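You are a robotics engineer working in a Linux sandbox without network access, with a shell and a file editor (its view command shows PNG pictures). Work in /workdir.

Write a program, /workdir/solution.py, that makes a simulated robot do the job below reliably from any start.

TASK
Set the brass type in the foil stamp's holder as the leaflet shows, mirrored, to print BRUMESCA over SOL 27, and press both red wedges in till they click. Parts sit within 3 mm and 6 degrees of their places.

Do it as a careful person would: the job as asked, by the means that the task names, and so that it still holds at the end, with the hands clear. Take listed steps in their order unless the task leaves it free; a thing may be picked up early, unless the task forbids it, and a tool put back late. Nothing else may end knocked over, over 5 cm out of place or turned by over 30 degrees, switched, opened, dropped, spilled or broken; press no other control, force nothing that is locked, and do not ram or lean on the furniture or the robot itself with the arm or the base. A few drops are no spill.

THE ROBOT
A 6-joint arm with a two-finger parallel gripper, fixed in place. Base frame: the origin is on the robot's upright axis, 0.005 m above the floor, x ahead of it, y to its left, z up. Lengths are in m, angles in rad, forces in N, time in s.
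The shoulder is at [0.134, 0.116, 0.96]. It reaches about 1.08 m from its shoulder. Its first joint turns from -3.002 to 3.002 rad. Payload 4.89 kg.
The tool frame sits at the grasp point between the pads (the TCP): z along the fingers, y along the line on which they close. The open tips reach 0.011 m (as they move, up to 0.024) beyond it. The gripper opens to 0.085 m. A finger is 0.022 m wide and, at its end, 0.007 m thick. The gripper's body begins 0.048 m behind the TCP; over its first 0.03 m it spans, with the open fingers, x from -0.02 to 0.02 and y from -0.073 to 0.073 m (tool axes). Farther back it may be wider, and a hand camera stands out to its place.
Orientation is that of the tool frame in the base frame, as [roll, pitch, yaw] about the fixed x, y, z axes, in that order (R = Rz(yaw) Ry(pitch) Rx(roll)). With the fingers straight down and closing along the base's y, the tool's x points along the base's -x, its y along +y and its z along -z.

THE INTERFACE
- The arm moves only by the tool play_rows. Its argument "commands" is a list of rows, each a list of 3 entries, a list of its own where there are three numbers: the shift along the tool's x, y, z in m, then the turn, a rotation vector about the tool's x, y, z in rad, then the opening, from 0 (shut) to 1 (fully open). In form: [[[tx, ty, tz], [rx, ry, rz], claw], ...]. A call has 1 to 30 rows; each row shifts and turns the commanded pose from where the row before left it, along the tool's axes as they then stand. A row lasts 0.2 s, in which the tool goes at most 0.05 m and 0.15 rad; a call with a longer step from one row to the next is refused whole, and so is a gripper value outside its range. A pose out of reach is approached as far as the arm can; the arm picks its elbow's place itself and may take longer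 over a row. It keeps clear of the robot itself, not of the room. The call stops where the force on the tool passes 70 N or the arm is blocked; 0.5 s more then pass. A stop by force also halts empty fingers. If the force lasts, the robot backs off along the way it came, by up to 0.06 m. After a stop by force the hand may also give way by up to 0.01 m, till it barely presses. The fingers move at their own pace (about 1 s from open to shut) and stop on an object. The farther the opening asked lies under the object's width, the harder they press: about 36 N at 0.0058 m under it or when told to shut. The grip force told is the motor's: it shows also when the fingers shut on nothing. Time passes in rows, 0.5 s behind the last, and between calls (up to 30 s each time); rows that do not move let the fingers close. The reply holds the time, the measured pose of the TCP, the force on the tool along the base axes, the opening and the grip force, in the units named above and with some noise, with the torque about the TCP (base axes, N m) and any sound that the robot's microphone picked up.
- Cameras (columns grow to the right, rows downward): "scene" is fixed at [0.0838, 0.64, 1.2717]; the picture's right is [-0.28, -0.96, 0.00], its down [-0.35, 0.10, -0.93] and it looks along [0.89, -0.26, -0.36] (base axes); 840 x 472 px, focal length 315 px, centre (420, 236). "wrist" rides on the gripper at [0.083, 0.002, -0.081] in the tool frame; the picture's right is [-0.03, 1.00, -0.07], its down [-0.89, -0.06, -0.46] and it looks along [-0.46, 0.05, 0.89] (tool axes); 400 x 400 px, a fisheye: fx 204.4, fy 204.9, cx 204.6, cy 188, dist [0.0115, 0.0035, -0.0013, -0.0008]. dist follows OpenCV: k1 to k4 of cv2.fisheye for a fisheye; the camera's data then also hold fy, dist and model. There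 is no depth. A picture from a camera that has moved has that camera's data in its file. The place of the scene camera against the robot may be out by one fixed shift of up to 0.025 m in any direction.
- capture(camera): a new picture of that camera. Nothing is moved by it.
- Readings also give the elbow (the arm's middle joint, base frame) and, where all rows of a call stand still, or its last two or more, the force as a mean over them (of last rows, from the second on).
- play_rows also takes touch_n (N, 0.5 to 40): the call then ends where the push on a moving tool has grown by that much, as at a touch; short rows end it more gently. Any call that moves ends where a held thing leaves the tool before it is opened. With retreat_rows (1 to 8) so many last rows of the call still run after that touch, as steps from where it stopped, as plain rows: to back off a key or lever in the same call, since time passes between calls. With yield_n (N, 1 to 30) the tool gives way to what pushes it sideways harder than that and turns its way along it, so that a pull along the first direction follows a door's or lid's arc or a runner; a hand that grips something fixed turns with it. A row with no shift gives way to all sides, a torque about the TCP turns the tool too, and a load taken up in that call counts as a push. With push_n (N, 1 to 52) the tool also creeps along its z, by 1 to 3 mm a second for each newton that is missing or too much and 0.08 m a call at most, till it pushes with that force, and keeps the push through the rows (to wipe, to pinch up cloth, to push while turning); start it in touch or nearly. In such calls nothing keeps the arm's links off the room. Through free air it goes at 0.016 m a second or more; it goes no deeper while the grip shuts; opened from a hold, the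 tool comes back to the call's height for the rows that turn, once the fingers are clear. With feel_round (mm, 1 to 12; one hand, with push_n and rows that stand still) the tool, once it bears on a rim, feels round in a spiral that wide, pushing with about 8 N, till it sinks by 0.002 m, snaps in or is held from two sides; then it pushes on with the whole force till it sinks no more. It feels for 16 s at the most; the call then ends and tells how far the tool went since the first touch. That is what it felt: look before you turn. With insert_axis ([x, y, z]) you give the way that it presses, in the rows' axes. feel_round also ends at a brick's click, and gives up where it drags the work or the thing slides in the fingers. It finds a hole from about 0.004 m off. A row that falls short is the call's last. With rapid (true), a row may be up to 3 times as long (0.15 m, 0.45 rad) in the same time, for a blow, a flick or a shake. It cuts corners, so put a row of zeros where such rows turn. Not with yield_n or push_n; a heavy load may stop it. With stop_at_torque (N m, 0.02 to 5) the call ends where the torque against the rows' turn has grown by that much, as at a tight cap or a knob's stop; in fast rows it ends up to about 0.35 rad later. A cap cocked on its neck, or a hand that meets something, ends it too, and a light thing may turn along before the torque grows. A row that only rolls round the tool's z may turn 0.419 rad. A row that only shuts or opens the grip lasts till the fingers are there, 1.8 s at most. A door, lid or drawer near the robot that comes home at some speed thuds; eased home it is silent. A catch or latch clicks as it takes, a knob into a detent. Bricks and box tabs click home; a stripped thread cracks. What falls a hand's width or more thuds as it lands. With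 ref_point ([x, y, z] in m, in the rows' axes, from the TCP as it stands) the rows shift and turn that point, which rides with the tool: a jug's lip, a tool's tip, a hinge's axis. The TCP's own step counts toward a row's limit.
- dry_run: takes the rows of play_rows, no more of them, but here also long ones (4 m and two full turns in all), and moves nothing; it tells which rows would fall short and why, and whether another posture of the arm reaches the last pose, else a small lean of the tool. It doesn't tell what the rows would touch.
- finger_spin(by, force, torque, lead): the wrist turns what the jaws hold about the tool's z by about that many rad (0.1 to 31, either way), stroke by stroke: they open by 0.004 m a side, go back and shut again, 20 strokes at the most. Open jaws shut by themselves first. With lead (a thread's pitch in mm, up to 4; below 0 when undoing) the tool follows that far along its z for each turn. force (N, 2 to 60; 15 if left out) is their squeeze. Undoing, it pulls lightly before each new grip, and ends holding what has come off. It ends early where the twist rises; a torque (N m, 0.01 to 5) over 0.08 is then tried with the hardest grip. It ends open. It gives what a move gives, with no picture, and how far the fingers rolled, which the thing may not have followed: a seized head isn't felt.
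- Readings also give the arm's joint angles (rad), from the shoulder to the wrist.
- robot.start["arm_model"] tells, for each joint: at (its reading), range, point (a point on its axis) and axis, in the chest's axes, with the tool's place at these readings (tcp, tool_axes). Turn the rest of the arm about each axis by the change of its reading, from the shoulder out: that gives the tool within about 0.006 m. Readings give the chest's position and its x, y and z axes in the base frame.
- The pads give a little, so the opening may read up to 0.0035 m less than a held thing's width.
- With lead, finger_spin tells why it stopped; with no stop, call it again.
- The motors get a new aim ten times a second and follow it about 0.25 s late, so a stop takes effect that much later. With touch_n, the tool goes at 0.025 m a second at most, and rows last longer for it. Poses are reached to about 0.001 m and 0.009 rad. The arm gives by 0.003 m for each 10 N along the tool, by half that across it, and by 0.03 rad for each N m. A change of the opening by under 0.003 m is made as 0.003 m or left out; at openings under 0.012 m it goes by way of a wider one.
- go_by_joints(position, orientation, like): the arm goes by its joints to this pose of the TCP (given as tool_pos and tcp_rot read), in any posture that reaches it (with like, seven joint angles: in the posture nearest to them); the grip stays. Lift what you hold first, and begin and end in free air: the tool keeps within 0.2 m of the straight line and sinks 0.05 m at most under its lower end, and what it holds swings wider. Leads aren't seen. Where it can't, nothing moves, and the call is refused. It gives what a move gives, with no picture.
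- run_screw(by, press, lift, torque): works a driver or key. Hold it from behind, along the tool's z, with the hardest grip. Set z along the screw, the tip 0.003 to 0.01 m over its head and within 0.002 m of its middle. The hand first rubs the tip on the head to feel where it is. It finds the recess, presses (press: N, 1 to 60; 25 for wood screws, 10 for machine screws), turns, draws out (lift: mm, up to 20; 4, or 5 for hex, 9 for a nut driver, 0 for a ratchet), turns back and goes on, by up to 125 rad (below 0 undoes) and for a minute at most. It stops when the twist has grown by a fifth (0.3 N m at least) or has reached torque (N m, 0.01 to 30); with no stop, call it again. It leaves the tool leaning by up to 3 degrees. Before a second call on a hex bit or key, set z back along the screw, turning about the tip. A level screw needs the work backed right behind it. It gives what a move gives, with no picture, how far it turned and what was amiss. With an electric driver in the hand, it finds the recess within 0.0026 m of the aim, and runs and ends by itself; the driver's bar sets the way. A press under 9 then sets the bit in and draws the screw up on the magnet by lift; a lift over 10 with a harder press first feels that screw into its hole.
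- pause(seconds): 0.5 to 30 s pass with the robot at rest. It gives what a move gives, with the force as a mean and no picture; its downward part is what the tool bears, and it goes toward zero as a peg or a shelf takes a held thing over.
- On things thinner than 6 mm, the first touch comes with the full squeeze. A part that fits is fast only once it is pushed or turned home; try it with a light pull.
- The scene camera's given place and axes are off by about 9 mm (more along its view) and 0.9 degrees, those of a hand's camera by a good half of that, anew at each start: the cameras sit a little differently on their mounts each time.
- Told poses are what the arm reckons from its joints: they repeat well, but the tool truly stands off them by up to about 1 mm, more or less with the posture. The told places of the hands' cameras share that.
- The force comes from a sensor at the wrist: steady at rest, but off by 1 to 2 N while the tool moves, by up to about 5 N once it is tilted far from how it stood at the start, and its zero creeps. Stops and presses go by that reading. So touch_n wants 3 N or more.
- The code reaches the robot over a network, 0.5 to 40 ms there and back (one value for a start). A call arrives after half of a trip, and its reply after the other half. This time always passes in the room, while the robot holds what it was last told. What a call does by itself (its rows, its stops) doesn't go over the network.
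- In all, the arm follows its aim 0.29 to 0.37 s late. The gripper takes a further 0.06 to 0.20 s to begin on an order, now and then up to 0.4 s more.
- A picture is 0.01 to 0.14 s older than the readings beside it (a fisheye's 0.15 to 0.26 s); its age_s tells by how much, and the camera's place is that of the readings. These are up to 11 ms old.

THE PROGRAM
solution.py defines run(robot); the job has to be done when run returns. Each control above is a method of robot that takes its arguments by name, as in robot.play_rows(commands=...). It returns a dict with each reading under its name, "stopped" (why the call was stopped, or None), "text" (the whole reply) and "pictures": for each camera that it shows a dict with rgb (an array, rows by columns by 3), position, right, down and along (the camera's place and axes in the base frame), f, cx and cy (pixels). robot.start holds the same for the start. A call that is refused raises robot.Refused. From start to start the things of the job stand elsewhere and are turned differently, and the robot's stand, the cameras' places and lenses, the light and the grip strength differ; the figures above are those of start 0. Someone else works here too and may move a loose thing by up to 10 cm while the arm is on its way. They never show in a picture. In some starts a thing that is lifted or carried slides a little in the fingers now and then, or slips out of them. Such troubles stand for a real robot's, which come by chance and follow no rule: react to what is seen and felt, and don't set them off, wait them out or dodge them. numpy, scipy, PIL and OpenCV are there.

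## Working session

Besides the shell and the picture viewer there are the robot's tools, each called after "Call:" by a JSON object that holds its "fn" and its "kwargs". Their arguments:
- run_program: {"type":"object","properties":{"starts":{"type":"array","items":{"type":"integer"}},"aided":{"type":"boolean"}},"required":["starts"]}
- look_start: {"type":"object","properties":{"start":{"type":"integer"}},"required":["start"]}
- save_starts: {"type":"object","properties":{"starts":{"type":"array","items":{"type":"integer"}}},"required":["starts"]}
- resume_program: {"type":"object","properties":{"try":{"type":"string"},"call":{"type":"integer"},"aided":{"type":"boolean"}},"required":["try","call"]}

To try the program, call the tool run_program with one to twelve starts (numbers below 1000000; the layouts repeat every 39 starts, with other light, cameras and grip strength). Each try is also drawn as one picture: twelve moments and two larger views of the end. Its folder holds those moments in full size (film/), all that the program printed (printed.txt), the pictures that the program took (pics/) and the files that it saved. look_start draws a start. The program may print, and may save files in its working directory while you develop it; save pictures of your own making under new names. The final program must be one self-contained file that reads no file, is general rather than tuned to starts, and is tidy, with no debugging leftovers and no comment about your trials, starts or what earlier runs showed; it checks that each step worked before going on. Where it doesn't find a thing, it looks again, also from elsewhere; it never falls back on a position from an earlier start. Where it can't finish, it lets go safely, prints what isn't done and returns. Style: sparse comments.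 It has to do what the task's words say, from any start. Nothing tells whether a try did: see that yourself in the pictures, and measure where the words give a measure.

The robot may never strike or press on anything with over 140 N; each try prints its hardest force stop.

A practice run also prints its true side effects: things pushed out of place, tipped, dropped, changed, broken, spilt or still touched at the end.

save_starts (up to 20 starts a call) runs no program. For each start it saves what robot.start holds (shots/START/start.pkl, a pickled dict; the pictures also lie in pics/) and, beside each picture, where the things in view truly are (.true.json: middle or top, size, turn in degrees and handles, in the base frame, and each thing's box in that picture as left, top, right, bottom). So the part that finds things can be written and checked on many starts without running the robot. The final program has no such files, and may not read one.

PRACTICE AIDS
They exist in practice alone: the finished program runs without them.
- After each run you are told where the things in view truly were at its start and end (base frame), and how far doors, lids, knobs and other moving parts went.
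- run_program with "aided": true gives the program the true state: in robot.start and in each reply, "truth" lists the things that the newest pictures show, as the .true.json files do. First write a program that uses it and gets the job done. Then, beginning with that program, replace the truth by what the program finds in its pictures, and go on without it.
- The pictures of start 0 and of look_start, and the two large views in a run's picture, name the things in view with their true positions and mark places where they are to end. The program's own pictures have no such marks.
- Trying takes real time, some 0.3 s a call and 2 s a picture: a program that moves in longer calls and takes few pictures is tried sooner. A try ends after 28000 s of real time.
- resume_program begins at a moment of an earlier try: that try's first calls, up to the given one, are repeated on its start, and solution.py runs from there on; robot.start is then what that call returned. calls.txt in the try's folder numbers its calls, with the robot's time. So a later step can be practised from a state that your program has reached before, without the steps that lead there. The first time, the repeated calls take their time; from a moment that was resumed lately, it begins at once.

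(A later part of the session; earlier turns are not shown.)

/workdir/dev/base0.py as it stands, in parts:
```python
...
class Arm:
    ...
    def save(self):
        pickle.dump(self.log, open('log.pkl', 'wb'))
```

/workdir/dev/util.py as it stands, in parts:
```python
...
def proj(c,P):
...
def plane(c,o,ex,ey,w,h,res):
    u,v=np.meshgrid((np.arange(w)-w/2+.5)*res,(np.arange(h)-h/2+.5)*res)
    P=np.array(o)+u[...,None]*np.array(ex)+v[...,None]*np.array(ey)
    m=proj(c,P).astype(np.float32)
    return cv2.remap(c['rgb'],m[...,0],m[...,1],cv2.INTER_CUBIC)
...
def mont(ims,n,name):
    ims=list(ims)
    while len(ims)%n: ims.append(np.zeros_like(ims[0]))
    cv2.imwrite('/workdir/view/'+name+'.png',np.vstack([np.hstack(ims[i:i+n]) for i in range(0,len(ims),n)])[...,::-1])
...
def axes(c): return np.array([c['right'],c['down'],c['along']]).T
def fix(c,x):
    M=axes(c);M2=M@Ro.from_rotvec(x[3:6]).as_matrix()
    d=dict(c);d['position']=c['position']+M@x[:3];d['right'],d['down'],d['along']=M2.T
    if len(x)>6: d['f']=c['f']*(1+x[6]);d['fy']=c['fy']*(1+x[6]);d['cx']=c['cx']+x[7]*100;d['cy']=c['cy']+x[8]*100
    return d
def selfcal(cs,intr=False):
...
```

Call:
{"fn": "run_program", "kwargs": {"starts": [11], "aided": true}}

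```text
start 11: the program ran to its end; ended at 102 s after 87 calls; force stops 0; side effects: none; picture: runs/005_start11/film.png
truly, at the start (base frame, m): letter b slug middle [0.487, 0.656, 0.743], turned 108.0 degrees; letter r slug middle [0.141, 0.685, 0.743], turned 67.0 degrees; letter u slug middle [0.24, 0.552, 0.743], turned -178.0 degrees; letter m slug middle [0.446, 0.735, 0.743], turned -63.0 degrees; letter e slug middle [0.589, 0.603, 0.743], turned -135.0 degrees; letter s slug middle [0.335, 0.601, 0.743], turned -60.0 degrees; letter c slug middle [0.557, 0.561, 0.743], turned 137.0 degrees; letter a slug middle [0.038, 0.721, 0.743], turned 6.0 degrees; letter s slug middle [0.533, 0.638, 0.743], turned 46.0 degrees; letter o slug middle [0.202, 0.619, 0.743], turned 93.0 degrees; letter l slug middle [0.184, 0.494, 0.743], turned -146.0 degrees; blank slug middle [-0.067, 0.527, 0.74], turned 161.0 degrees; figure two slug middle [0.628, 0.745, 0.743], turned 18.0 degrees; figure seven slug middle [0.432, 0.608, 0.743], turned -171.0 degrees; locking wedge middle [-0.012, 0.524, 0.739], turned 135.0 degrees; locking wedge middle [0.114, 0.605, 0.739], turned -76.0 degrees
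truly, at the end (base frame, m): letter b slug middle [0.487, 0.656, 0.743], turned 108.0 degrees; letter u slug middle [0.24, 0.552, 0.743], turned -178.0 degrees; letter m slug middle [0.446, 0.735, 0.743], turned -63.0 degrees; letter e slug middle [0.589, 0.603, 0.743], turned -135.0 degrees; letter s slug middle [0.335, 0.601, 0.743], turned -60.0 degrees; letter c slug middle [0.557, 0.561, 0.743], turned 137.0 degrees; letter a slug middle [0.038, 0.721, 0.743], turned 6.0 degrees; letter s slug middle [0.533, 0.638, 0.743], turned 46.0 degrees; letter o slug middle [0.202, 0.619, 0.743], turned 93.0 degrees; letter l slug middle [0.184, 0.494, 0.743], turned -146.0 degrees; figure two slug middle [0.628, 0.745, 0.743], turned 18.0 degrees; figure seven slug middle [0.432, 0.608, 0.743], turned -171.0 degrees; locking wedge middle [-0.012, 0.524, 0.739], turned 135.0 degrees; locking wedge middle [0.114, 0.605, 0.739], turned -76.0 degrees; type leaflet middle [0.336, 0.889, 0.863], turned 3.0 degrees; figure four slug middle [0.563, 0.736, 0.743], turned -133.0 degrees
[-0.0001  0.0016 -0.0015] None [-0.5, 0.2, -0.4] 83.9 []
move [0.28  0.665 0.791] err [0.  0.4 0. ] [-0.0041  0.0012 -0.0015] None [0.0, -0.2, -0.4] 85.2 []
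move [0.28  0.665 0.746] err [ 0.   0.  29.5] [-0.0001  0.0016 -0.0015] stopped in row 11: the force on the tool changed by as much as was asked; the commanded pose now lies on the row's line, as far along as the tool got [-0.1, 0.2, 1.2] 87.8 []
time_s: 87.8
tool_pos: [0.28, 0.665, 0.7755]
tcp_rot: [3.14, 0.0, -1.485]
force: [-0.1, 0.2, 1.2]
moment: [0.0, -0.04, 0.01]
grip_width: 0.0
grip_force: 26.7
joint angles: [1.058, 0.749, 0.0, 1.527, 2.274, 1.569, -0.599]
elbow: [0.1958, 0.255, 1.271]
joints allow a turn about the tool's z of: [3.665, -2.443]
chest position: [0.0002, 0.0002, 0.9602]
chest axes: [[1.0, 0.0, 0.0], [0.0, 1.0, 0.0], [0.0, 0.0, 1.0]]
stopped in row 11: the force on the tool changed by as much as was asked; the commanded pose now lies on the row's line, as far along as the tool got
[0.28, 0.665, 0.7755] [-0.1, 0.1, 0.3]
move [0.28  0.665 0.791] err [ 0.1 -0.1 -0.1] [-0.0001  0.0016 -0.0015] None [0.3, 0.0, -0.1] 89.8 []
move [0.3629 0.6923 0.791 ] err [-0.63  0.57  0.3 ] [ 0.0043 -0.0032  0.0065] None [-0.2, 0.3, -0.2] 91.0 []
move [0.3629 0.6923 0.746 ] err [-0.63  0.97 29.3 ] [ 0.0045 -0.0052  0.0065] stopped in row 10: the force on the tool changed by as much as was asked; the commanded pose now lies on the row's line, as far along as the tool got [-0.2, 0.1, 0.3] 93.6 []
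time_s: 93.6
tool_pos: [0.3623, 0.6933, 0.7753]
tcp_rot: [-3.136, 0.004, -1.477]
force: [-0.2, 0.1, 0.3]
moment: [-0.04, -0.03, 0.03]
grip_width: 0.0
grip_force: 27.2
joint angles: [0.983, 0.853, 0.0, 1.321, 2.18, 1.573, -0.682]
elbow: [0.2319, 0.2698, 1.2389]
joints allow a turn about the tool's z of: [3.665, -2.269]
chest position: [0.0002, 0.0002, 0.9602]
chest axes: [[1.0, 0.0, 0.0], [0.0, 1.0, 0.0], [0.0, 0.0, 1.0]]
stopped in row 10: the force on the tool changed by as much as was asked; the commanded pose now lies on the row's line, as far along as the tool got
[0.3622, 0.6933, 0.7752] [0.2, 0.5, 0.3]
move [0.3629 0.6923 0.791 ] err [ 0.27 -0.83  0.4 ] [-0.0043  0.0032 -0.0015] None [-0.5, -0.1, -0.3] 95.5 []
move [0.2887 0.5654 0.791 ] err [-0.92  0.62  0.2 ] [-0.0021  0.0014 -0.0035] None [-0.5, 0.4, -0.1] 97.0 []
grip 0.02 0.0201 0.0 [-0.1, 0.6, -0.3] None 98.2
grip 0.03 0.0299 0.0 [0.0, 0.4, -0.2] None 99.3
grip 0.04 0.0399 0.2 [0.1, 0.4, -0.3] None 100.6
grip 0.05 0.05 0.0 [0.0, 0.2, -0.3] None 101.9
```

```bash
cd /workdir; grep -v -E '^(chest|elbow|joint|moment|time_s|tcp_rot|grip_|force:|tool_pos|stopped)' runs/005_start11/printed.txt | cut -c1-135 | head -56; cat > /tmp/a.py <<'E'
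import sys; sys.path.insert(0,'dev')
from util import *
L=pickle.load(open('runs/005_start11/log.pkl','rb'))
cs=[l[2]['pictures']['wrist'] for l in L]
seen={}
for l in L:
    for t in l[2]['truth']:
        if 'slug' not in t['name']: seen[t['name']]=t
for t in seen.values(): print(t)
for (p,R,_),c in list(zip(L,cs))[::3]: print(np.round(R.T@(c['position']-p),4),np.round(R.T@c['along'],4),c['age_s'])
selfcal(cs[:17],True)
x=selfcal(cs[:17])
np.save('/tmp/x11.npy',x)
mont([c['rgb'][::-1,::-1] for c in cs[:12]+cs[17:25]],5,'a')
cs=[fix(c,x) for c in cs]
def around(c,P,half=0.022,n=400):
    P=np.array(P);d=P-c['position'];d/=np.linalg.norm(d)
    ex=np.cross(d,[0,0,1.]);ex/=np.linalg.norm(ex);ey=np.cross(d,ex)
    return plane(c,P,ex,ey,n,n,2*half/n)
mont([around(cs[i],[-0.012,0.524,0.739],0.02) for i in (11,13,15,12,14,16)],3,'b')
E
python3 /tmp/a.py | cut -c1-600
```

```text
move [0.2887 0.5654 0.971 ] err [-0.82 -0.08  0.2 ] [ 0.0004 -0.0046 -0.0025] None [-0.4, 0.0, 0.0] 3.7 []
move [0.28  0.665 0.861] err [-0.6  0.4  0.1] [0.0014 0.0067 0.0055] None [0.0, -0.2, 0.2] 5.6 []
move [0.2601 0.6667 0.821 ] err [-0.07  0.13 -0.4 ] [-0.0014  0.0021 -0.0075] None [0.3, 0.0, 0.1] 8.8 []
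move [0.2658 0.6791 0.821 ] err [ 0.07 -0.12  0.3 ] [-0.0011  0.0011  0.0085] None [-0.8, -0.1, -0.3] 11.1 []
move [0.2915 0.6814 0.821 ] err [0.6  0.34 0.3 ] [-0.0021 -0.0029 -0.0065] None [-0.3, 0.0, 0.2] 14.4 []
move [0.2993 0.6701 0.821 ] err [-0.34  0.2  -0.1 ] [ 0.0042 -0.002   0.0025] None [-0.1, 0.3, 0.0] 16.7 []
move [0.2817 0.6451 0.7984] err [ 0.46 -0.49 -0.05] [-0.0013  0.0031 -0.0017] None [-2.1, 0.8, -0.3] 20.2 []
move [0.2774 0.6949 0.7939] err [-0.59 -0.25  0.07] [ 0.0055 -0.0057 -0.0012] None [1.2, 0.0, 0.3] 22.7 []
move [0.223  0.6851 0.781 ] err [-0.03 -0.01  0.2 ] [-0.0025  0.0054  0.0035] None [0.3, 0.1, 0.3] 24.4 []
move [0.2778 0.6899 0.781 ] err [0.08 0.2  0.5 ] [ 0.0023 -0.0034 -0.0055] None [-0.3, 0.2, -0.2] 25.9 []
move [0.3326 0.6947 0.781 ] err [0.19 0.   0.  ] [-0.0023  0.0034  0.0035] None [-0.1, 0.2, -0.1] 27.3 []
zero [0.3327, 0.6947, 0.781] [3.138, -0.002, -1.48]
zero [0.3327, 0.6947, 0.781] [3.138, -0.002, -1.48]
zero [0.3327, 0.6947, 0.781] [3.138, -0.002, -1.48]
tiny [0.3327, 0.6947, 0.781] [3.138, -0.002, -1.48]
tiny [0.3327, 0.6947, 0.781] [3.138, -0.002, -1.48]
tiny [0.3331, 0.6939, 0.781] [3.138, -0.002, -1.48]
tiny [0.3329, 0.694, 0.7809] [3.138, -0.002, -1.48]
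tiny [0.3329, 0.694, 0.781] [3.138, -0.002, -1.48]
tiny [0.3329, 0.694, 0.7809] [3.138, -0.002, -1.48]
tiny [0.3329, 0.694, 0.781] [3.138, -0.002, -1.48]
tiny [0.3325, 0.6949, 0.7811] [3.138, -0.002, -1.48]
updown [0.3319, 0.6947, 0.801] [3.138, -0.002, -1.48]
updown [0.3323, 0.6949, 0.7809] [3.138, -0.002, -1.48]
updown [0.3321, 0.6946, 0.8007] [3.138, -0.002, -1.48]
updown [0.3325, 0.695, 0.7807] [3.138, -0.002, -1.48]
updown [0.3321, 0.6946, 0.8006] [3.138, -0.002, -1.48]
updown [0.3323, 0.6947, 0.781] [3.138, -0.002, -1.48]
updown [0.3321, 0.6948, 0.801] [3.138, -0.002, -1.48]
updown [0.3326, 0.695, 0.7811] [3.138, -0.002, -1.48]
move [0.28  0.665 0.821] err [ 0.4  0.1 -0.1] [ 0.0023 -0.003   0.    ] None [0.0, 0.5, -0.1] 44.8 []
[{'name': 'locking wedge', 'centre': [-0.012, 0.524, 0.739], 'size': [0.016, 0.02, 0.021], 'yaw': 135.0, 'tilt': 84, 'foot_top_z': [0.7
move [-0.012  0.524  0.829] err [-0.9 -0.7  0.4] [ 0.0003  0.0003 -0.0018] None [0.1, 0.2, 0.1] 47.3 []
move [-0.0049  0.5311  0.764 ] err [ 0.73 -0.17 -0.2 ] [-0.0018  0.0024  0.0002] None [-0.2, -0.1, 0.6] 48.8 []
move [-0.005   0.531   0.7578] err [-0.1   0.3   0.22] [-0.0016 -0.0002  0.0013] None [-2.0, 0.3, 0.3] 50.8 []
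move [-0.012  0.524  0.829] err [ 0.4 -0.2 -0.1] [ 0.0003 -0.0054  0.0022] None [0.1, 0.3, -0.3] 52.5 []
move [-0.012  0.524  0.829] err [ 0.1 -0.1  0. ] [ 0.0025  0.0003 -0.0016] None [-0.5, 0.1, -0.5] 55.8 []
move [-0.0191  0.5311  0.764 ] err [-0.03 -0.47 -0.7 ] [-0.0011  0.0011 -0.0036] None [-0.2, 0.2, 0.6] 57.3 []
move [-0.019   0.531   0.7578] err [0.2  0.1  0.82] [ 0.0016 -0.0002  0.0025] None [-2.5, 1.0, -1.0] 59.3 []
move [-0.012  0.524  0.829] err [-0.2  0.3 -0.4] [-0.0047  0.0047  0.0024] None [0.1, 0.1, 0.2] 61.0 []
move [-0.012  0.524  0.829] err [-0.2  0.4 -0.3] [-0.0025 -0.0025 -0.0004] None [0.0, 0.0, -0.3] 64.3 []
move [-0.0191  0.5169  0.764 ] err [0.57 0.27 0.2 ] [ 0.0047  0.0018 -0.0014] None [-0.3, 0.2, 0.0] 65.8 []
move [-0.019   0.517   0.7578] err [-0.5  -0.1  -0.38] [ 0.0045 -0.0026 -0.0013] None [1.1, 1.2, -0.3] 67.8 []
move [-0.012  0.524  0.829] err [0.4 0.6 0.1] [-0.0061  0.001  -0.0034] None [0.1, 0.1, -0.5] 69.5 []
move [0.28  0.665 0.821] err [-0.3  0.6 -0.2] [ 0.0021 -0.0014  0.0055] None [-0.5, 0.3, -0.4] 73.8 []
grip 0.0 0.0 26.8 [-0.6, 0.2, -0.3] None 75.9
move [0.2887 0.5654 0.791 ] err [ 0.08 -0.08  0.3 ] [-0.0001  0.0016 -0.0015] None [-0.3, 0.2, 0.6] 77.3 []
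move [0.2887 0.5654 0.746 ] err [-0.52 -0.08  8.5 ] [-0.0001  0.0016 -0.0015] stopped in row 21: the force on the tool changed by as mu
[0.2882, 0.5653, 0.7545] [0.0, 0.3, 0.5]
move [0.2887 0.5654 0.791 ] err [ 0.18  0.02 -0.5 ] [-0.0001  0.0016 -0.0015] None [-0.5, 0.2, -0.4] 83.9 []
move [0.28  0.665 0.791] err [0.  0.4 0. ] [-0.0041  0.0012 -0.0015] None [0.0, -0.2, -0.4] 85.2 []
move [0.28  0.665 0.746] err [ 0.   0.  29.5] [-0.0001  0.0016 -0.0015] stopped in row 11: the force on the tool changed by as much as 
[0.28, 0.665, 0.7755] [-0.1, 0.1, 0.3]
move [0.28  0.665 0.791] err [ 0.1 -0.1 -0.1] [-0.0001  0.0016 -0.0015] None [0.3, 0.0, -0.1] 89.8 []
move [0.3629 0.6923 0.791 ] err [-0.63  0.57  0.3 ] [ 0.0043 -0.0032  0.0065] None [-0.2, 0.3, -0.2] 91.0 []
move [0.3629 0.6923 0.746 ] err [-0.63  0.97 29.3 ] [ 0.0045 -0.0052  0.0065] stopped in row 10: the force on the tool changed by as mu
{'name': 'locking wedge', 'centre': [0.114, 0.605, 0.739], 'size': [0.016, 0.02, 0.021], 'yaw': -76.0, 'tilt': 84, 'foot_top_z': [0.73, 0.748]}
[ 0.0831  0.0008 -0.0791] [-0.4473 -0.0414  0.8935] 0.252
[ 0.0834  0.0011 -0.079 ] [-0.4469 -0.0433  0.8935] 0.235
[ 0.083   0.0008 -0.0788] [-0.4464 -0.0423  0.8938] 0.228
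[ 0.0833  0.0009 -0.0793] [-0.4474 -0.0413  0.8935] 0.245
[ 0.0833  0.001  -0.0785] [-0.4449 -0.0426  0.8946] 0.234
[ 0.0834  0.0006 -0.0791] [-0.4443 -0.0453  0.8947] 0.231
[ 0.0834  0.0009 -0.0788] [-0.4469 -0.0413  0.8936] 0.234
[ 0.0835  0.0007 -0.0789] [-0.4474 -0.0416  0.8933] 0.254
[ 0.0835  0.0007 -0.0789] [-0.4474 -0.0416  0.8934] 0.247
n 2423 med 0.5825393017479831 [-0.0068 -0.0035  0.0003 -0.0121 -0.0004 -0.0068  0.001  -0.0039  0.0062]
n 2423 med 0.5791014250133485 [-0.0068 -0.0036  0.0004 -0.0092  0.0014 -0.0065]
```

View /workdir/view/a.png

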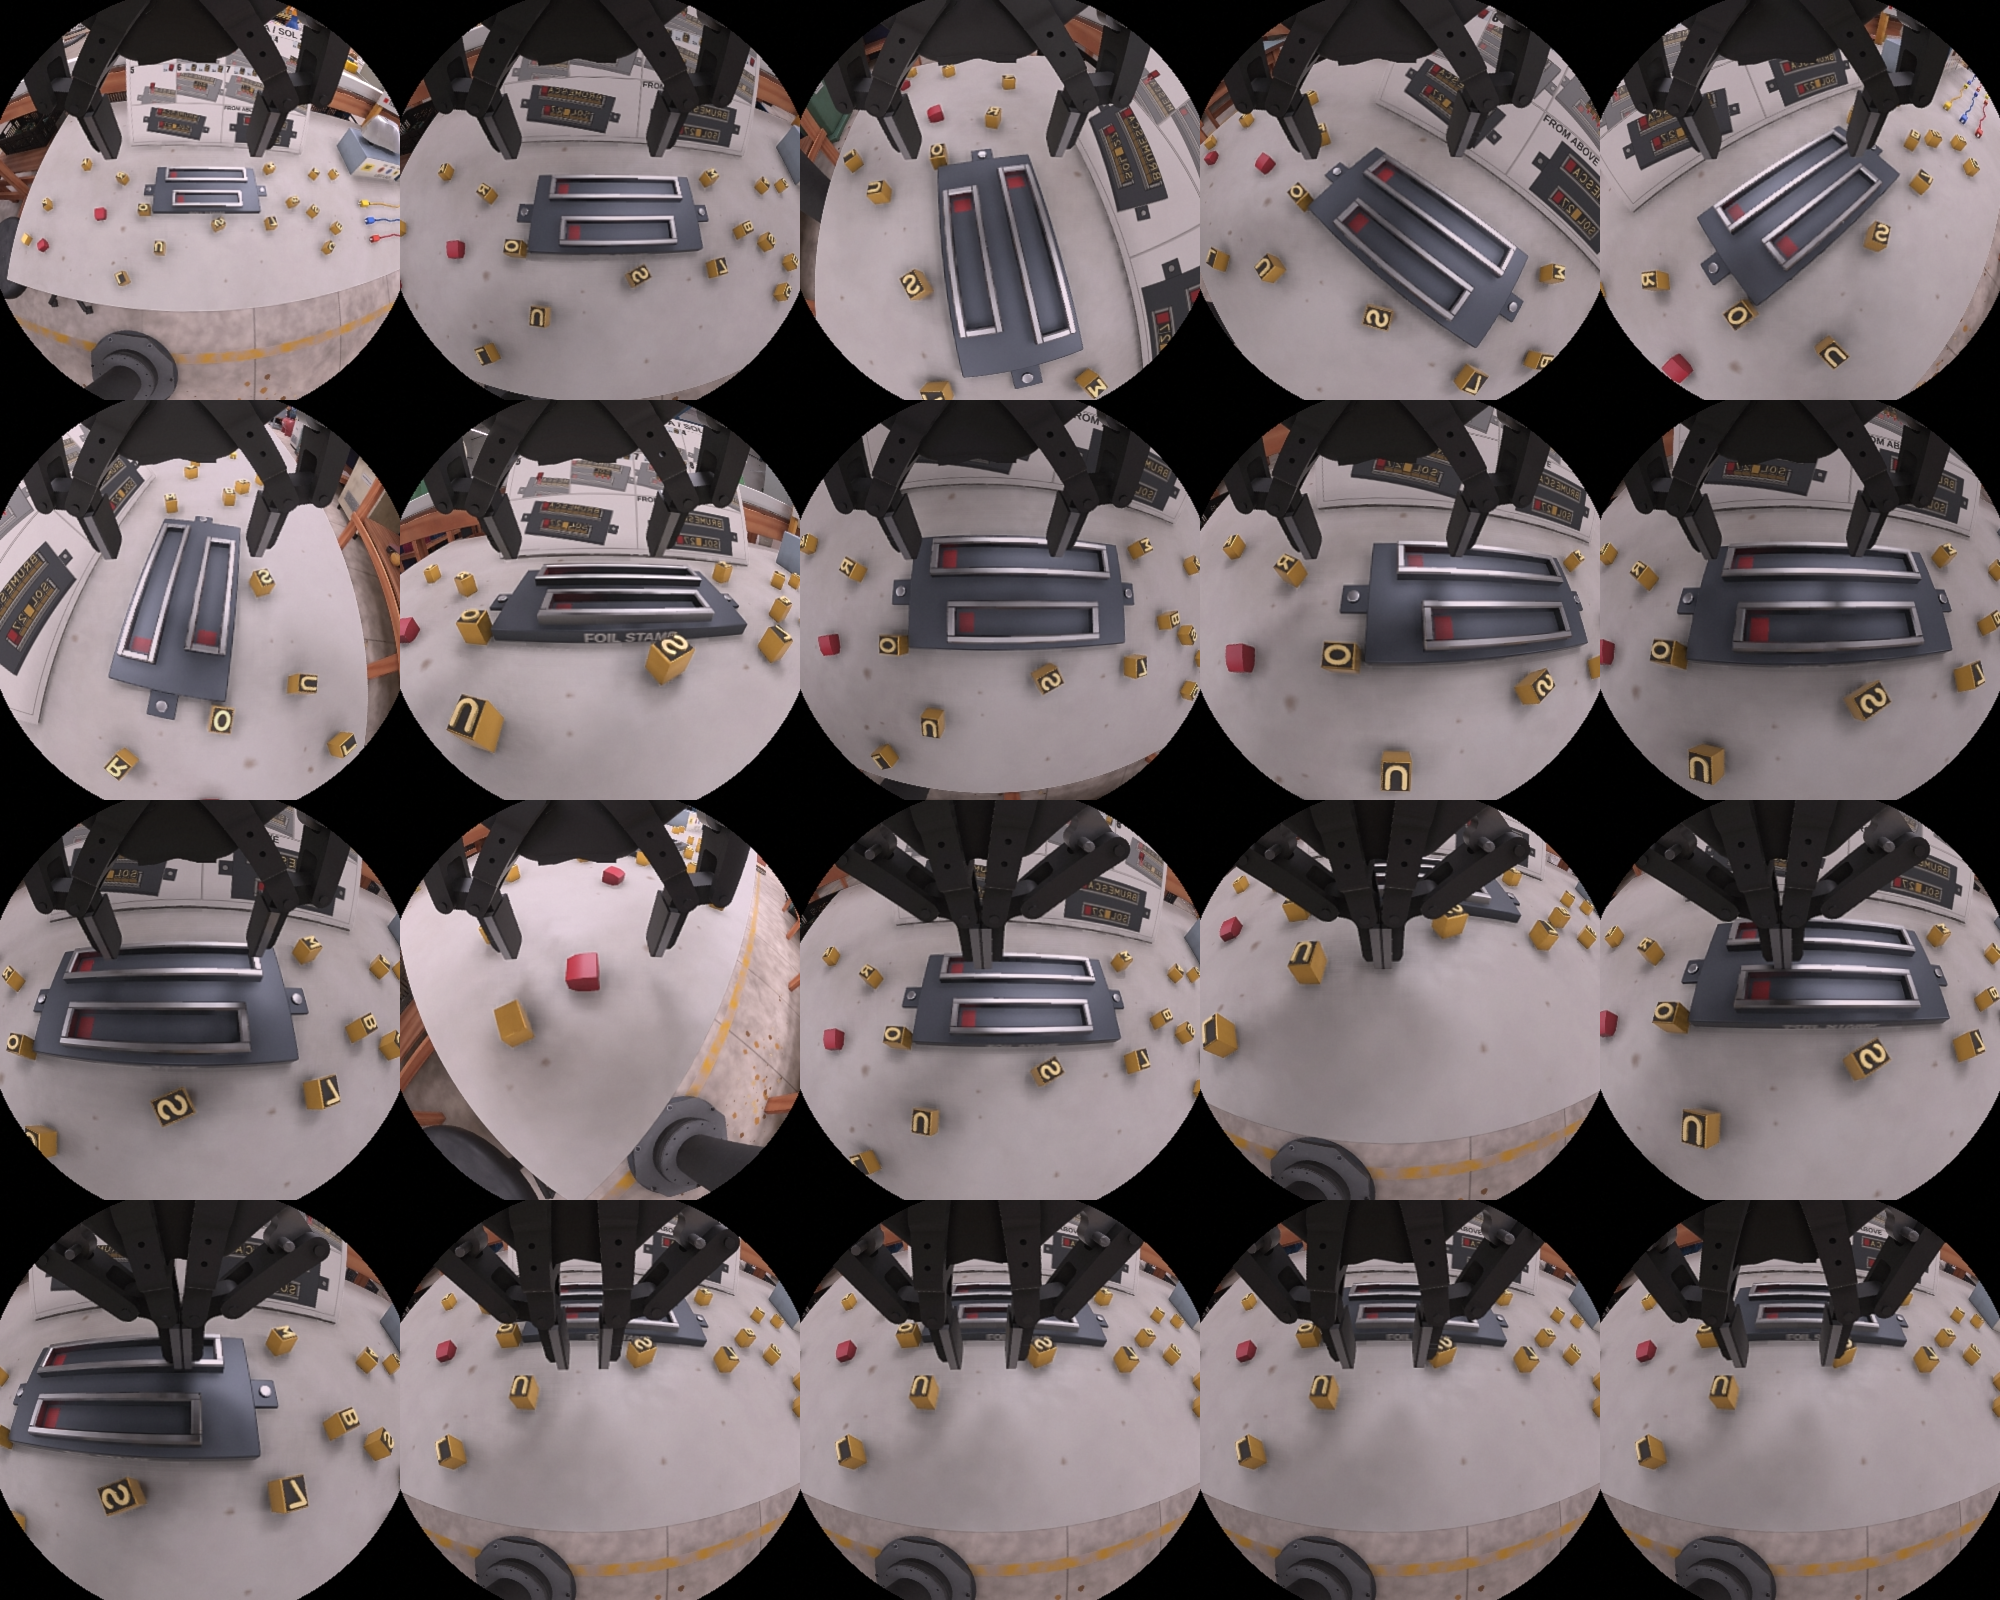

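View /workdir/view/b.png

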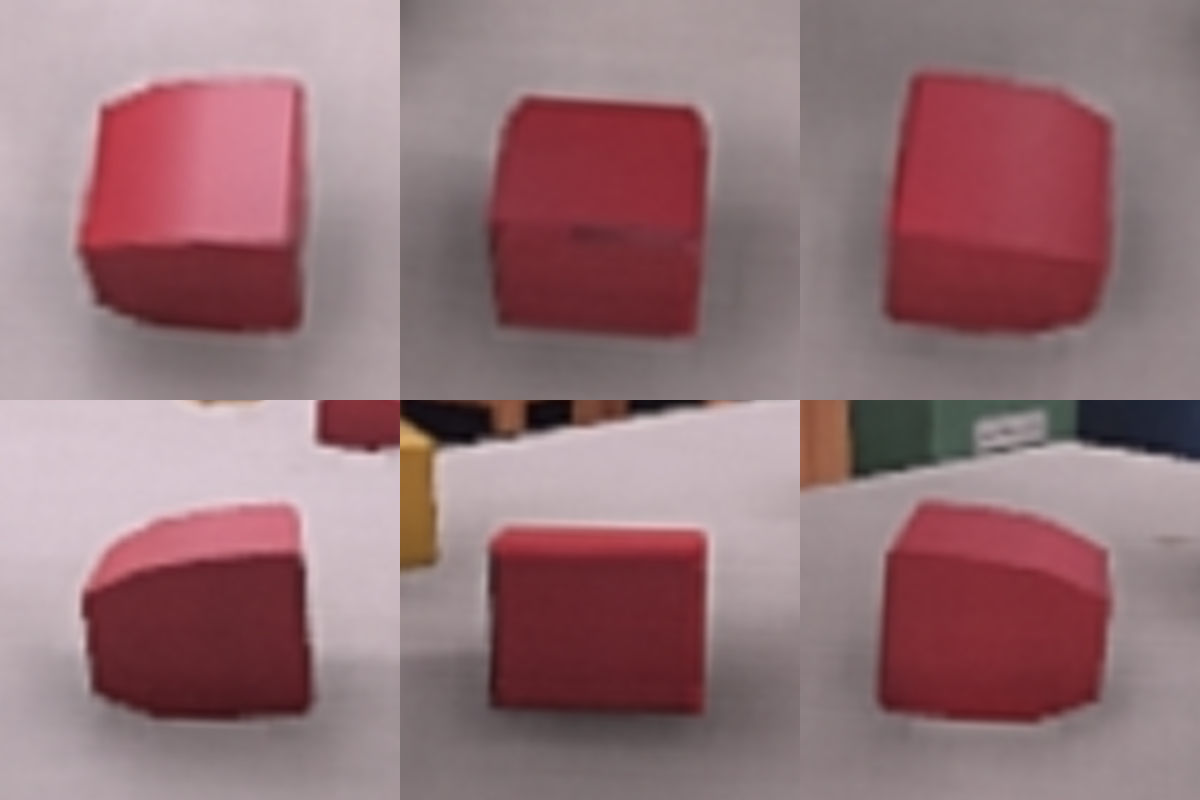

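```bash
cd /workdir; cat > /tmp/a.py <<'E'
import sys; sys.path.insert(0,'dev')
from util import *
np.set_printoptions(suppress=True,linewidth=200)
L=pickle.load(open('runs/005_start11/log.pkl','rb'))
cs=[l[2]['pictures']['wrist'] for l in L]
M0=L[0][1].T@axes(cs[0])
for (p,R,_),c in list(zip(L,cs))[:18]: print(np.round(R.T@(c['position']-p)*1000,1),np.round(Ro.from_matrix(axes(c)@(R@M0).T).as_rotvec()*1000,1))
x=np.load('/tmp/x11.npy')
cs=[fix(c,x) for c in cs]
def around(c,P,half=0.022,n=400,m=400):
    P=np.array(P);d=P-c['position'];d/=np.linalg.norm(d)
    ex=np.cross(d,[0,0,1.]);ex/=np.linalg.norm(ex);ey=np.cross(d,ex)
    return np.clip(plane(c,P,ex,ey,n,m,2*half/n)*1.3,0,255).astype(np.uint8)
mont([around(cs[6],[0.305,0.66,0.745],0.1,1600,450),around(cs[10],[0.32,0.67,0.745],0.1,1600,750)],1,'a')
E
python3 /tmp/a.py | cut -c1-600
```

```text
[ 83.1   0.8 -79.1] [ 0. -0.  0.]
[ 83.1   0.5 -78.9] [-1.7 -0.5  0.2]
[ 83.5   1.  -79. ] [ 2.3 -2.7  0.6]
[ 83.4   1.1 -79. ] [ 1.  -1.4 -0.6]
[ 83.4   0.9 -79. ] [ 0.2  1.3 -0.1]
[ 83.3   0.9 -79.2] [-0.2  2.9 -1.3]
[ 83.    0.8 -78.8] [-0.8 -0.7 -0.5]
[ 82.9   0.9 -78.8] [-1.3 -0.8 -0.2]
[ 83.3   0.9 -78.9] [ 0.4 -0.7 -0.7]
[ 83.3   0.9 -79.3] [ 0.1  0.2 -0.3]
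[ 83.4   0.9 -78.9] [-0.3 -0.6  0.7]
[ 83.3   1.1 -78.7] [-0.3  2.2 -0.6]
[ 83.3   1.  -78.5] [-1.6  2.1 -1.6]
[ 83.2   0.9 -78.9] [ 0.5 -1.4  0.1]
[ 83.3   0.8 -79.2] [-0.3 -2.6  0.1]
[ 83.4   0.6 -79.1] [ 5.2  0.5 -0.5]
[ 83.3   0.8 -79. ] [ 3.6 -0.1 -0.8]
[ 83.1   0.7 -79. ] [-1.3 -0.3  0.3]
```

View /workdir/view/a.png

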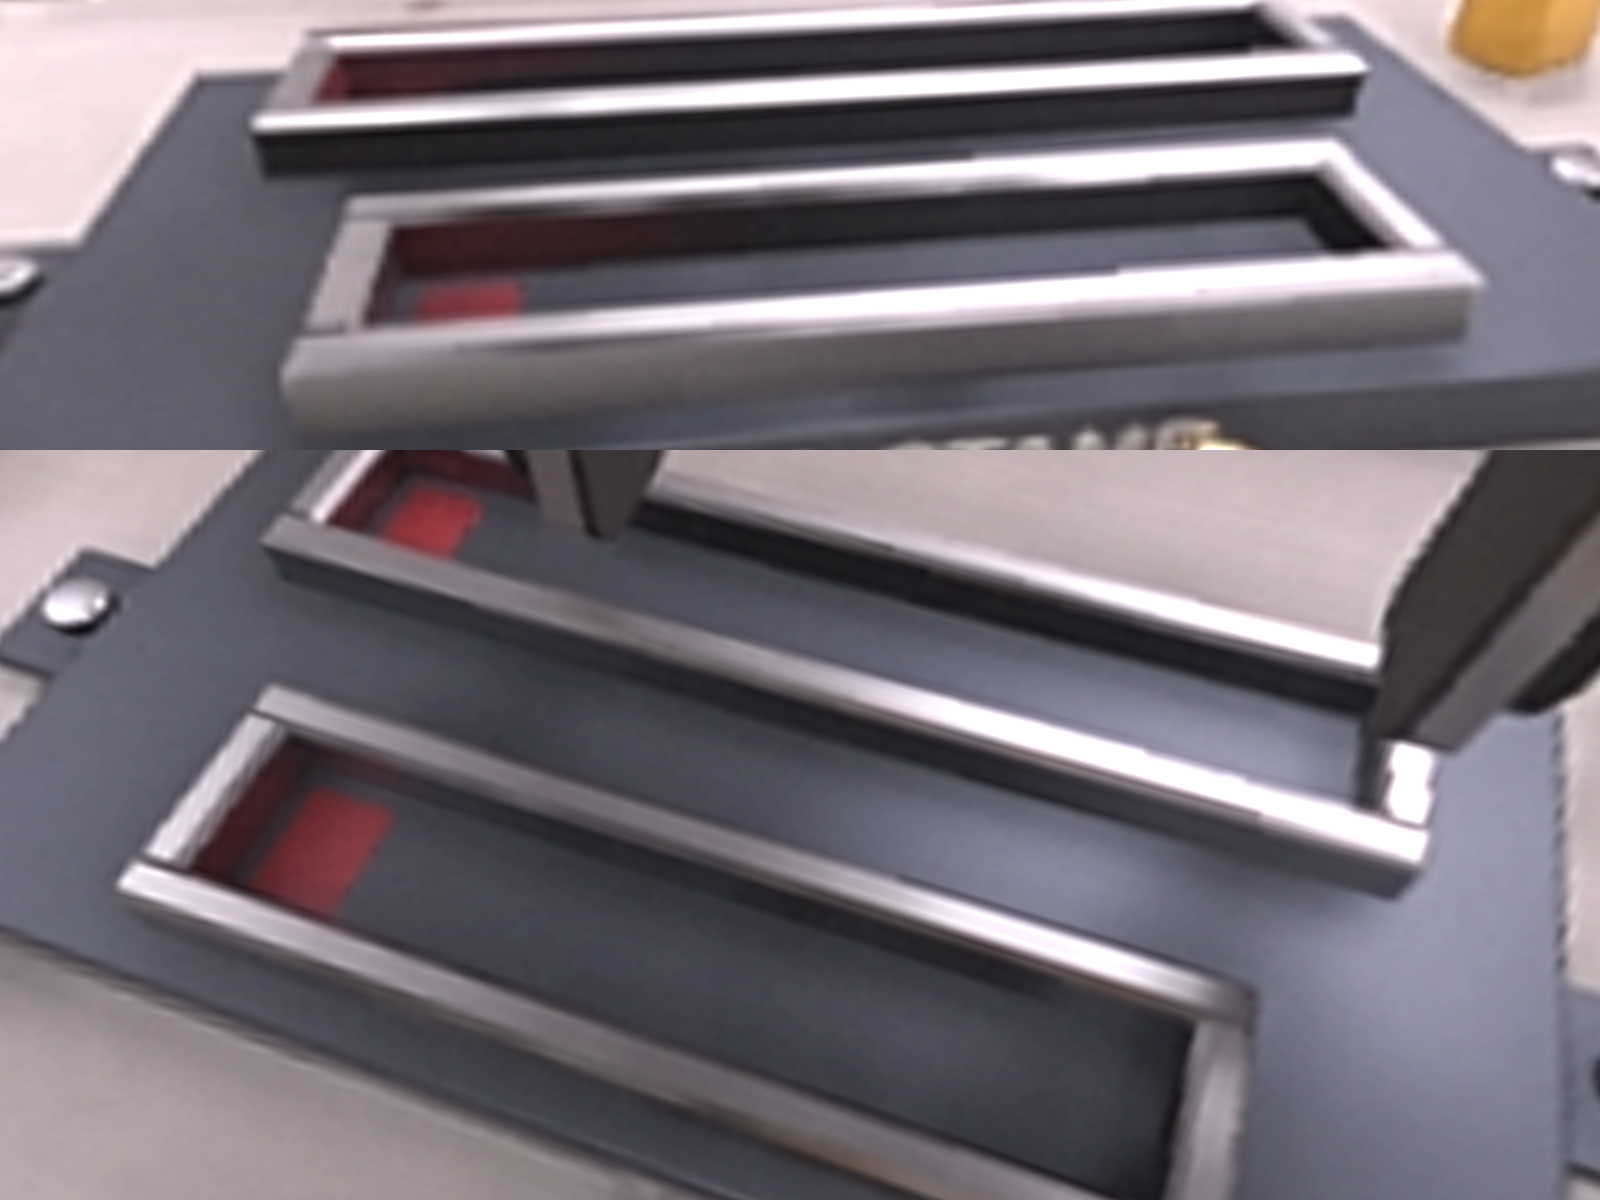

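```bash
cd /workdir; cat > dev/fitgeom.py <<'E'
import sys; sys.path.insert(0,'dev')
from util import *
from scipy.optimize import least_squares
from scipy.ndimage import map_coordinates
np.set_printoptions(suppress=True,linewidth=200)
G0=dict(a=97,b=48,h=12,ea=116,eb=11,eh=3,c1=27,c2=-27,L1=73,L2=57,w=10.6,t=4,te=5,H=21,d=1.5,o1=0,o2=0,bias=0,bias2=0,m1=-64,m2=-48,ma=6,mb=8,mz=12)
names=list(G0)
def edges(g,cam):
    E=[]
    def side(ax,s,pos,lo,hi,z,pol,kind,n):
        P=np.zeros((n,3));P[:,ax]=pos;P[:,1-ax]=np.linspace(lo,hi,n);P[:,2]=z
        N=np.zeros((n,3));N[:,ax]=s*pol;D=np.zeros((n,3));D[:,1-ax]=1
        E.append(np.column_stack([P,N,D,np.full(n,kind)]))
    for s in (-1,1):
        if s*cam[0]<97+3:
            for lo,hi in ((-44,-20),(20,44)): side(0,s,s*g['a'],lo,hi,g['h'],1,0,10)
        if s*cam[1]<48+3:
            if s*cam[1]>48-0.45*(cam[2]-12): side(1,s,s*g['b'],-78,78,g['h'],1,0,40)
            for lo,hi in ((-93,-85),(85,93)): side(1,s,s*g['b'],lo,hi,g['h'],1,0,4)
        else: side(1,s,s*g['b'],-92,92,0,1,5,40)
        if s*cam[0]<116: side(0,s,s*g['ea'],-8,8,g['eh'],1,1,6)
        for k,c,L,o,m in ((1,g['c1'],g['L1'],g['o1'],g['m1']),(2,g['c2'],g['L2'],g['o2'],g['m2'])):
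            c0,L0,m0=(27,73,-64) if k==1 else (-27,57,-48)
            sl=(s*(cam[1]-c0)-14.6)/(cam[2]-21)
            if s*c0<0 or abs(sl)<0.4: side(1,s,c+s*(g['w']+g['t']),-L0,L0,g['H'],-1,2,30)
            if (s*(cam[1]-c0)-10.6)/(cam[2]-21)<0.5: side(1,s,c+s*g['w'],-L0+3,L0-3,g['H']-g['d'],1,3,30)
            side(0,s,o+s*(L+g['te']),c0-12,c0+12,g['H'],-1,2,10)
            if (s*cam[0]-L0)/(cam[2]-21)<0.5: side(0,s,o+s*L,c0-8,c0+8,g['H']-g['d'],1,3,8)
            if abs(cam[1]-c0)/cam[2]<0.9 and (s>0 or cam[0]>m0): side(0,s,m+s*g['ma'],c0-3,c0+3,g['mz'],-1,4,4)
            if s*(cam[1]-c0)<10 and cam[0]>m0-40: side(1,s,c+s*g['mb'],m0-3,m0+3,g['mz'],-1,4,4)
    return np.vstack(E)
def free(c,p,R,P):
    o=R.T@(c['position']-p);d=(P-c['position'])@R
    ok=np.ones(len(P),bool)
    for x in (.013,-.013):
        q=o+d*((x-o[0])/np.minimum(d[:,0],-1e-6))[:,None]
        ok&=~((q[:,2]<0.018)&(abs(q[:,1])>0.036))&(q[:,2]>-0.02)
    return ok
def fit(sets,freeg,usetool=False):
    g=dict(G0);xs=[np.r_[s['x'],s['h']] for s in sets]
    def pose(h): return Ro.from_rotvec([0,0,h[3]]).as_matrix(),h[:3]
    for rng in (8,5,3,2,2):
        obs=[]
        for si,s in enumerate(sets):
            for vi,(p,R,c0) in enumerate(s['v']):
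                c=fix(c0,xs[si][:6]);Rh,th=pose(xs[si][6:]);cam=(c['position']-th)@Rh*1000
                E=edges(g,cam);P=E[:,:3]/1000@Rh.T+th
                uv=proj(c,P);t=proj(c,P+E[:,6:9]@Rh.T*1e-4)-uv;n=np.c_[t[:,1],-t[:,0]];n/=np.linalg.norm(n,axis=1)[:,None]
                n*=np.sign((n*(proj(c,P+E[:,3:6]@Rh.T*1e-4)-uv)).sum(1))[:,None]
                im=c['rgb'].astype(np.float32);ts=np.arange(-rng-.75,rng+.76,.25);q=uv[:,None]+n[:,None]*ts[None,:,None]
                pr=map_coordinates(cv2.GaussianBlur(im.mean(2),(0,0),.7),[q[...,1],q[...,0]],order=3)
                pr2=map_coordinates(cv2.GaussianBlur(im[...,0]-im[...,1],(0,0),.7),[q[...,1],q[...,0]],order=3)
                pr=np.where(E[:,9:]==4,pr2,pr)
                gr=pr[:,4:]-pr[:,:-4];k=gr[:,1:-1].argmax(1)+1;i=np.arange(len(k));a,b,d=gr[i,k-1],gr[i,k],gr[i,k+1]
                off=ts[k+2]+.25*np.clip(.5*(a-d)/(a-2*b+d-1e-9),-1,1)
                ok=(b>6)&(b>=a)&(b>=d)&free(c,p,R,P)&(np.hypot(uv[:,0]-c['cx'],uv[:,1]-c['cy'])<185)
                obs.append((si,c0,cam,ok,(uv+n*off[:,None])[ok],n[ok],E[ok,9]))
        def res(x,split=False):
            gg=dict(g);gg.update(zip(freeg,x[10*len(sets):]));out=[]
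            for si,c0,cam,ok,uv,n,kind in obs:
                y=x[10*si:10*si+10];Rh,th=pose(y[6:]);E=edges(gg,cam)[ok]
                out.append((((proj(fix(c0,y[:6]),E[:,:3]/1000@Rh.T+th)-uv)*n).sum(1)+np.where(kind<2,gg['bias'],np.where(kind<4,gg['bias2'],0))))
            return out if split else np.concatenate([o*np.where(ob[6]==5,0.01,1) for o,ob in zip(out,obs)])
        x=np.r_[np.concatenate(xs),[g[k] for k in freeg]]
        x=least_squares(res,x,loss='cauchy',f_scale=rng/6,x_scale='jac',max_nfev=15).x
        xs=[x[10*i:10*i+10] for i in range(len(sets))];g.update(zip(freeg,x[10*len(sets):]))
    r=res(x,True);print('med per view',np.round([np.median(abs(a)) for a in r],2))
    kk=np.concatenate([o[6] for o in obs]);r=np.concatenate(r);print('by kind',[(k,round(np.median(r[kk==k]),2),round(np.median(abs(r[kk==k])),2)) for k in range(6)])
    print({k:round(float(v),2) for k,v in g.items()});print(np.round(xs,4))
    return g,xs
def load(f,idx,tool=False):
    L=pickle.load(open(f,'rb'));v=[(L[i][0],L[i][1],dict(L[i][2]['pictures']['wrist'])) for i in idx]
    if tool:
        M=np.mean([R.T@axes(c) for p,R,c in v],0);o=np.mean([R.T@(c['position']-p) for p,R,c in v],0)
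        for p,R,c in v: c['position']=p+R@o;c['right'],c['down'],c['along']=(R@M).T
    return v
if __name__=='__main__':
    v=load('runs/005_start11/log.pkl',[1,2,3,4,5,6,7,8,9,10]);x=np.load('/tmp/x11.npy')
    im=plane(fix(v[0][2],x),[0.3,0.67,0.743],[1,0,0],[0,1,0],600,260,0.0005)
    m=((im.max(2)<120)&(im[...,2]>im[...,0])).astype(np.uint8);m=cv2.morphologyEx(m,cv2.MORPH_CLOSE,np.ones((25,25)));m=cv2.morphologyEx(m,cv2.MORPH_OPEN,np.ones((61,61)))
    r=cv2.minAreaRect(cv2.findNonZero(m));print(r)
    h=[0.3+(r[0][0]-300)*.0005,0.67+(r[0][1]-130)*.0005,0.731,np.radians((r[2]+45)%90-45)];print(h)
    G0['a']=max(r[1])/4;G0['b']=min(r[1])/4+0.5
    for tool in (False,True):
        fit([dict(v=load('runs/005_start11/log.pkl',[1,2,3,4,5,6,7,8,9,10],tool),x=x,h=h)],[k for k in names if 'bias' not in k])
E
time python3 dev/fitgeom.py
```

```text
((325.39404296875, 130.7860870361328), (402.8003234863281, 189.1928253173828), 3.394923686981201)
[0.312697021484375, 0.6703930435180665, 0.731, np.float64(0.059252596191767315)]
med per view [0.93 0.91 0.84 1.01 1.21 0.92 0.84 1.3  0.86 0.58]
by kind [(0, np.float64(1.53), np.float64(1.56)), (1, np.float64(0.87), np.float64(1.5)), (2, np.float64(-0.53), np.float64(0.8)), (3, np.float64(-0.42), np.float64(0.66)), (4, np.float64(-0.17), np.float64(0.48)), (5, np.float64(1.73), np.float64(1.73))]
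{'a': 100.7, 'b': 47.8, 'h': 12.0, 'ea': 116.0, 'eb': 11.0, 'eh': 3.0, 'c1': 27.0, 'c2': -27.0, 'L1': 73.0, 'L2': 57.0, 'w': 10.6, 't': 4.0, 'te': 5.0, 'H': 21.0, 'd': 1.5, 'o1': 0.0, 'o2': 0.0, 'bias': 0.0, 'bias2': 0.0, 'm1': -64.0, 'm2': -48.0, 'ma': 6.0, 'mb': 8.0, 'mz': 12.0}
[[-0.0068 -0.0036  0.0004 -0.0092  0.0014 -0.0065  0.3127  0.6704  0.731   0.0593]]
med per view [0.79 0.66 0.92 1.03 1.02 1.21 0.93 1.32 0.76 0.63]
by kind [(0, np.float64(1.46), np.float64(1.51)), (1, np.float64(1.23), np.float64(1.52)), (2, np.float64(-0.46), np.float64(0.75)), (3, np.float64(-0.32), np.float64(0.5)), (4, np.float64(-0.04), np.float64(0.55)), (5, np.float64(1.73), np.float64(1.74))]
{'a': 100.7, 'b': 47.8, 'h': 12.0, 'ea': 116.0, 'eb': 11.0, 'eh': 3.0, 'c1': 27.0, 'c2': -27.0, 'L1': 73.0, 'L2': 57.0, 'w': 10.6, 't': 4.0, 'te': 5.0, 'H': 21.0, 'd': 1.5, 'o1': 0.0, 'o2': 0.0, 'bias': 0.0, 'bias2': 0.0, 'm1': -64.0, 'm2': -48.0, 'ma': 6.0, 'mb': 8.0, 'mz': 12.0}
[[-0.0068 -0.0036  0.0004 -0.0092  0.0014 -0.0065  0.3127  0.6704  0.731   0.0593]]
real	0m4.180s
user	0m5.218s
sys	0m0.097s
```

```bash
cd /workdir; cat >> dev/util.py <<'E'
def gn(res,x,scale,iters=4,eps=1e-5):
    x=np.array(x,float)
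    for _ in range(iters):
        r=res(x);J=np.column_stack([(res(x+e)-r)/eps for e in np.eye(len(x))*eps]);dx=np.zeros(len(x))
        for _ in range(6):
            w=1/(1+((r+J@dx)/scale)**2)
            dx=-np.linalg.solve((J.T*w)@J+1e-3*np.eye(len(x)),(J.T*w)@r)
        x+=dx
    return x
E
sed -i "s/x=least_squares(res,x,loss='cauchy',f_scale=rng\/6,x_scale='jac',max_nfev=15).x/x=gn(res,x,rng\/6,2)/; s/round(np.median(r\[kk==k\]),2),round(np.median(abs(r\[kk==k\])),2)/'%.2f %.2f'%(np.median(r[kk==k]),np.median(abs(r[kk==k])))/" dev/fitgeom.py
cat >> dev/fitgeom.py <<'E'
    for tool in (False,True):
        fit([dict(v=load('runs/005_start11/log.pkl',[1,2,3,4,5,6,7,8,9,10],tool),x=x,h=h)],names)
E
time python3 dev/fitgeom.py
```

```text
((325.39404296875, 130.7860870361328), (402.8003234863281, 189.1928253173828), 3.394923686981201)
[0.312697021484375, 0.6703930435180665, 0.731, np.float64(0.059252596191767315)]
med per view [0.21 0.15 0.14 0.15 0.17 0.46 0.19 0.36 0.47 0.31]
by kind [(0, '0.00 0.14'), (1, '0.01 0.17'), (2, '0.03 0.22'), (3, '0.02 0.23'), (4, '-0.00 0.13'), (5, '0.26 0.46')]
{'a': 99.3, 'b': 49.58, 'h': 9.35, 'ea': 121.05, 'eb': 11.0, 'eh': 1.9, 'c1': 26.97, 'c2': -26.77, 'L1': 72.86, 'L2': 56.58, 'w': 11.48, 't': 3.99, 'te': 5.28, 'H': 18.87, 'd': 0.27, 'o1': 0.23, 'o2': 0.12, 'bias': 0.0, 'bias2': 0.0, 'm1': -64.22, 'm2': -48.08, 'ma': 5.95, 'mb': 7.85, 'mz': 10.18}
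[[-0.0071 -0.0038  0.0004 -0.0114  0.004  -0.0082  0.3119  0.6743  0.7325  0.0729]]
med per view [0.19 0.15 0.14 0.21 0.19 0.29 0.18 0.38 0.23 0.32]
by kind [(0, '-0.00 0.14'), (1, '0.01 0.15'), (2, '0.04 0.22'), (3, '0.03 0.23'), (4, '-0.01 0.13'), (5, '0.22 0.45')]
{'a': 99.54, 'b': 49.71, 'h': 9.95, 'ea': 121.24, 'eb': 11.0, 'eh': 2.63, 'c1': 27.1, 'c2': -26.82, 'L1': 73.09, 'L2': 56.72, 'w': 11.53, 't': 3.97, 'te': 5.39, 'H': 19.32, 'd': 0.2, 'o1': 0.28, 'o2': 0.07, 'bias': 0.0, 'bias2': 0.0, 'm1': -64.49, 'm2': -48.31, 'ma': 6.04, 'mb': 7.81, 'mz': 10.68}
[[-0.007  -0.0036 -0.0006 -0.0107  0.0034 -0.0102  0.312   0.6742  0.7324  0.0745]]
med per view [0.2  0.15 0.12 0.13 0.16 0.4  0.17 0.33 0.51 0.25]
by kind [(0, '-0.01 0.14'), (1, '0.01 0.16'), (2, '0.01 0.18'), (3, '-0.01 0.20'), (4, '-0.00 0.14'), (5, '0.16 0.42')]
{'a': 99.21, 'b': 49.49, 'h': 9.46, 'ea': 120.97, 'eb': 11.0, 'eh': 2.0, 'c1': 26.99, 'c2': -26.79, 'L1': 73.31, 'L2': 57.1, 'w': 12.05, 't': 2.84, 'te': 4.17, 'H': 18.97, 'd': 0.05, 'o1': 0.13, 'o2': 0.08, 'bias': 0.16, 'bias2': -0.67, 'm1': -64.24, 'm2': -48.1, 'ma': 5.94, 'mb': 7.83, 'mz': 10.41}
[[-0.007  -0.0038  0.0004 -0.0112  0.0032 -0.0078  0.312   0.6743  0.7322  0.0722]]
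med per view [0.15 0.16 0.13 0.18 0.17 0.27 0.18 0.28 0.25 0.23]
by kind [(0, '-0.00 0.14'), (1, '0.02 0.14'), (2, '0.01 0.19'), (3, '-0.03 0.20'), (4, '-0.02 0.13'), (5, '0.17 0.42')]
{'a': 99.48, 'b': 49.65, 'h': 9.94, 'ea': 121.19, 'eb': 11.0, 'eh': 2.59, 'c1': 27.11, 'c2': -26.83, 'L1': 73.37, 'L2': 57.16, 'w': 12.02, 't': 2.97, 'te': 4.43, 'H': 19.28, 'd': -0.03, 'o1': 0.13, 'o2': 0.04, 'bias': 0.09, 'bias2': -0.58, 'm1': -64.51, 'm2': -48.33, 'ma': 6.03, 'mb': 7.8, 'mz': 10.74}
[[-0.007  -0.0036 -0.0005 -0.0103  0.0031 -0.0102  0.3121  0.6742  0.7323  0.0745]]
real	0m9.327s
user	0m13.504s
sys	0m0.105s
```

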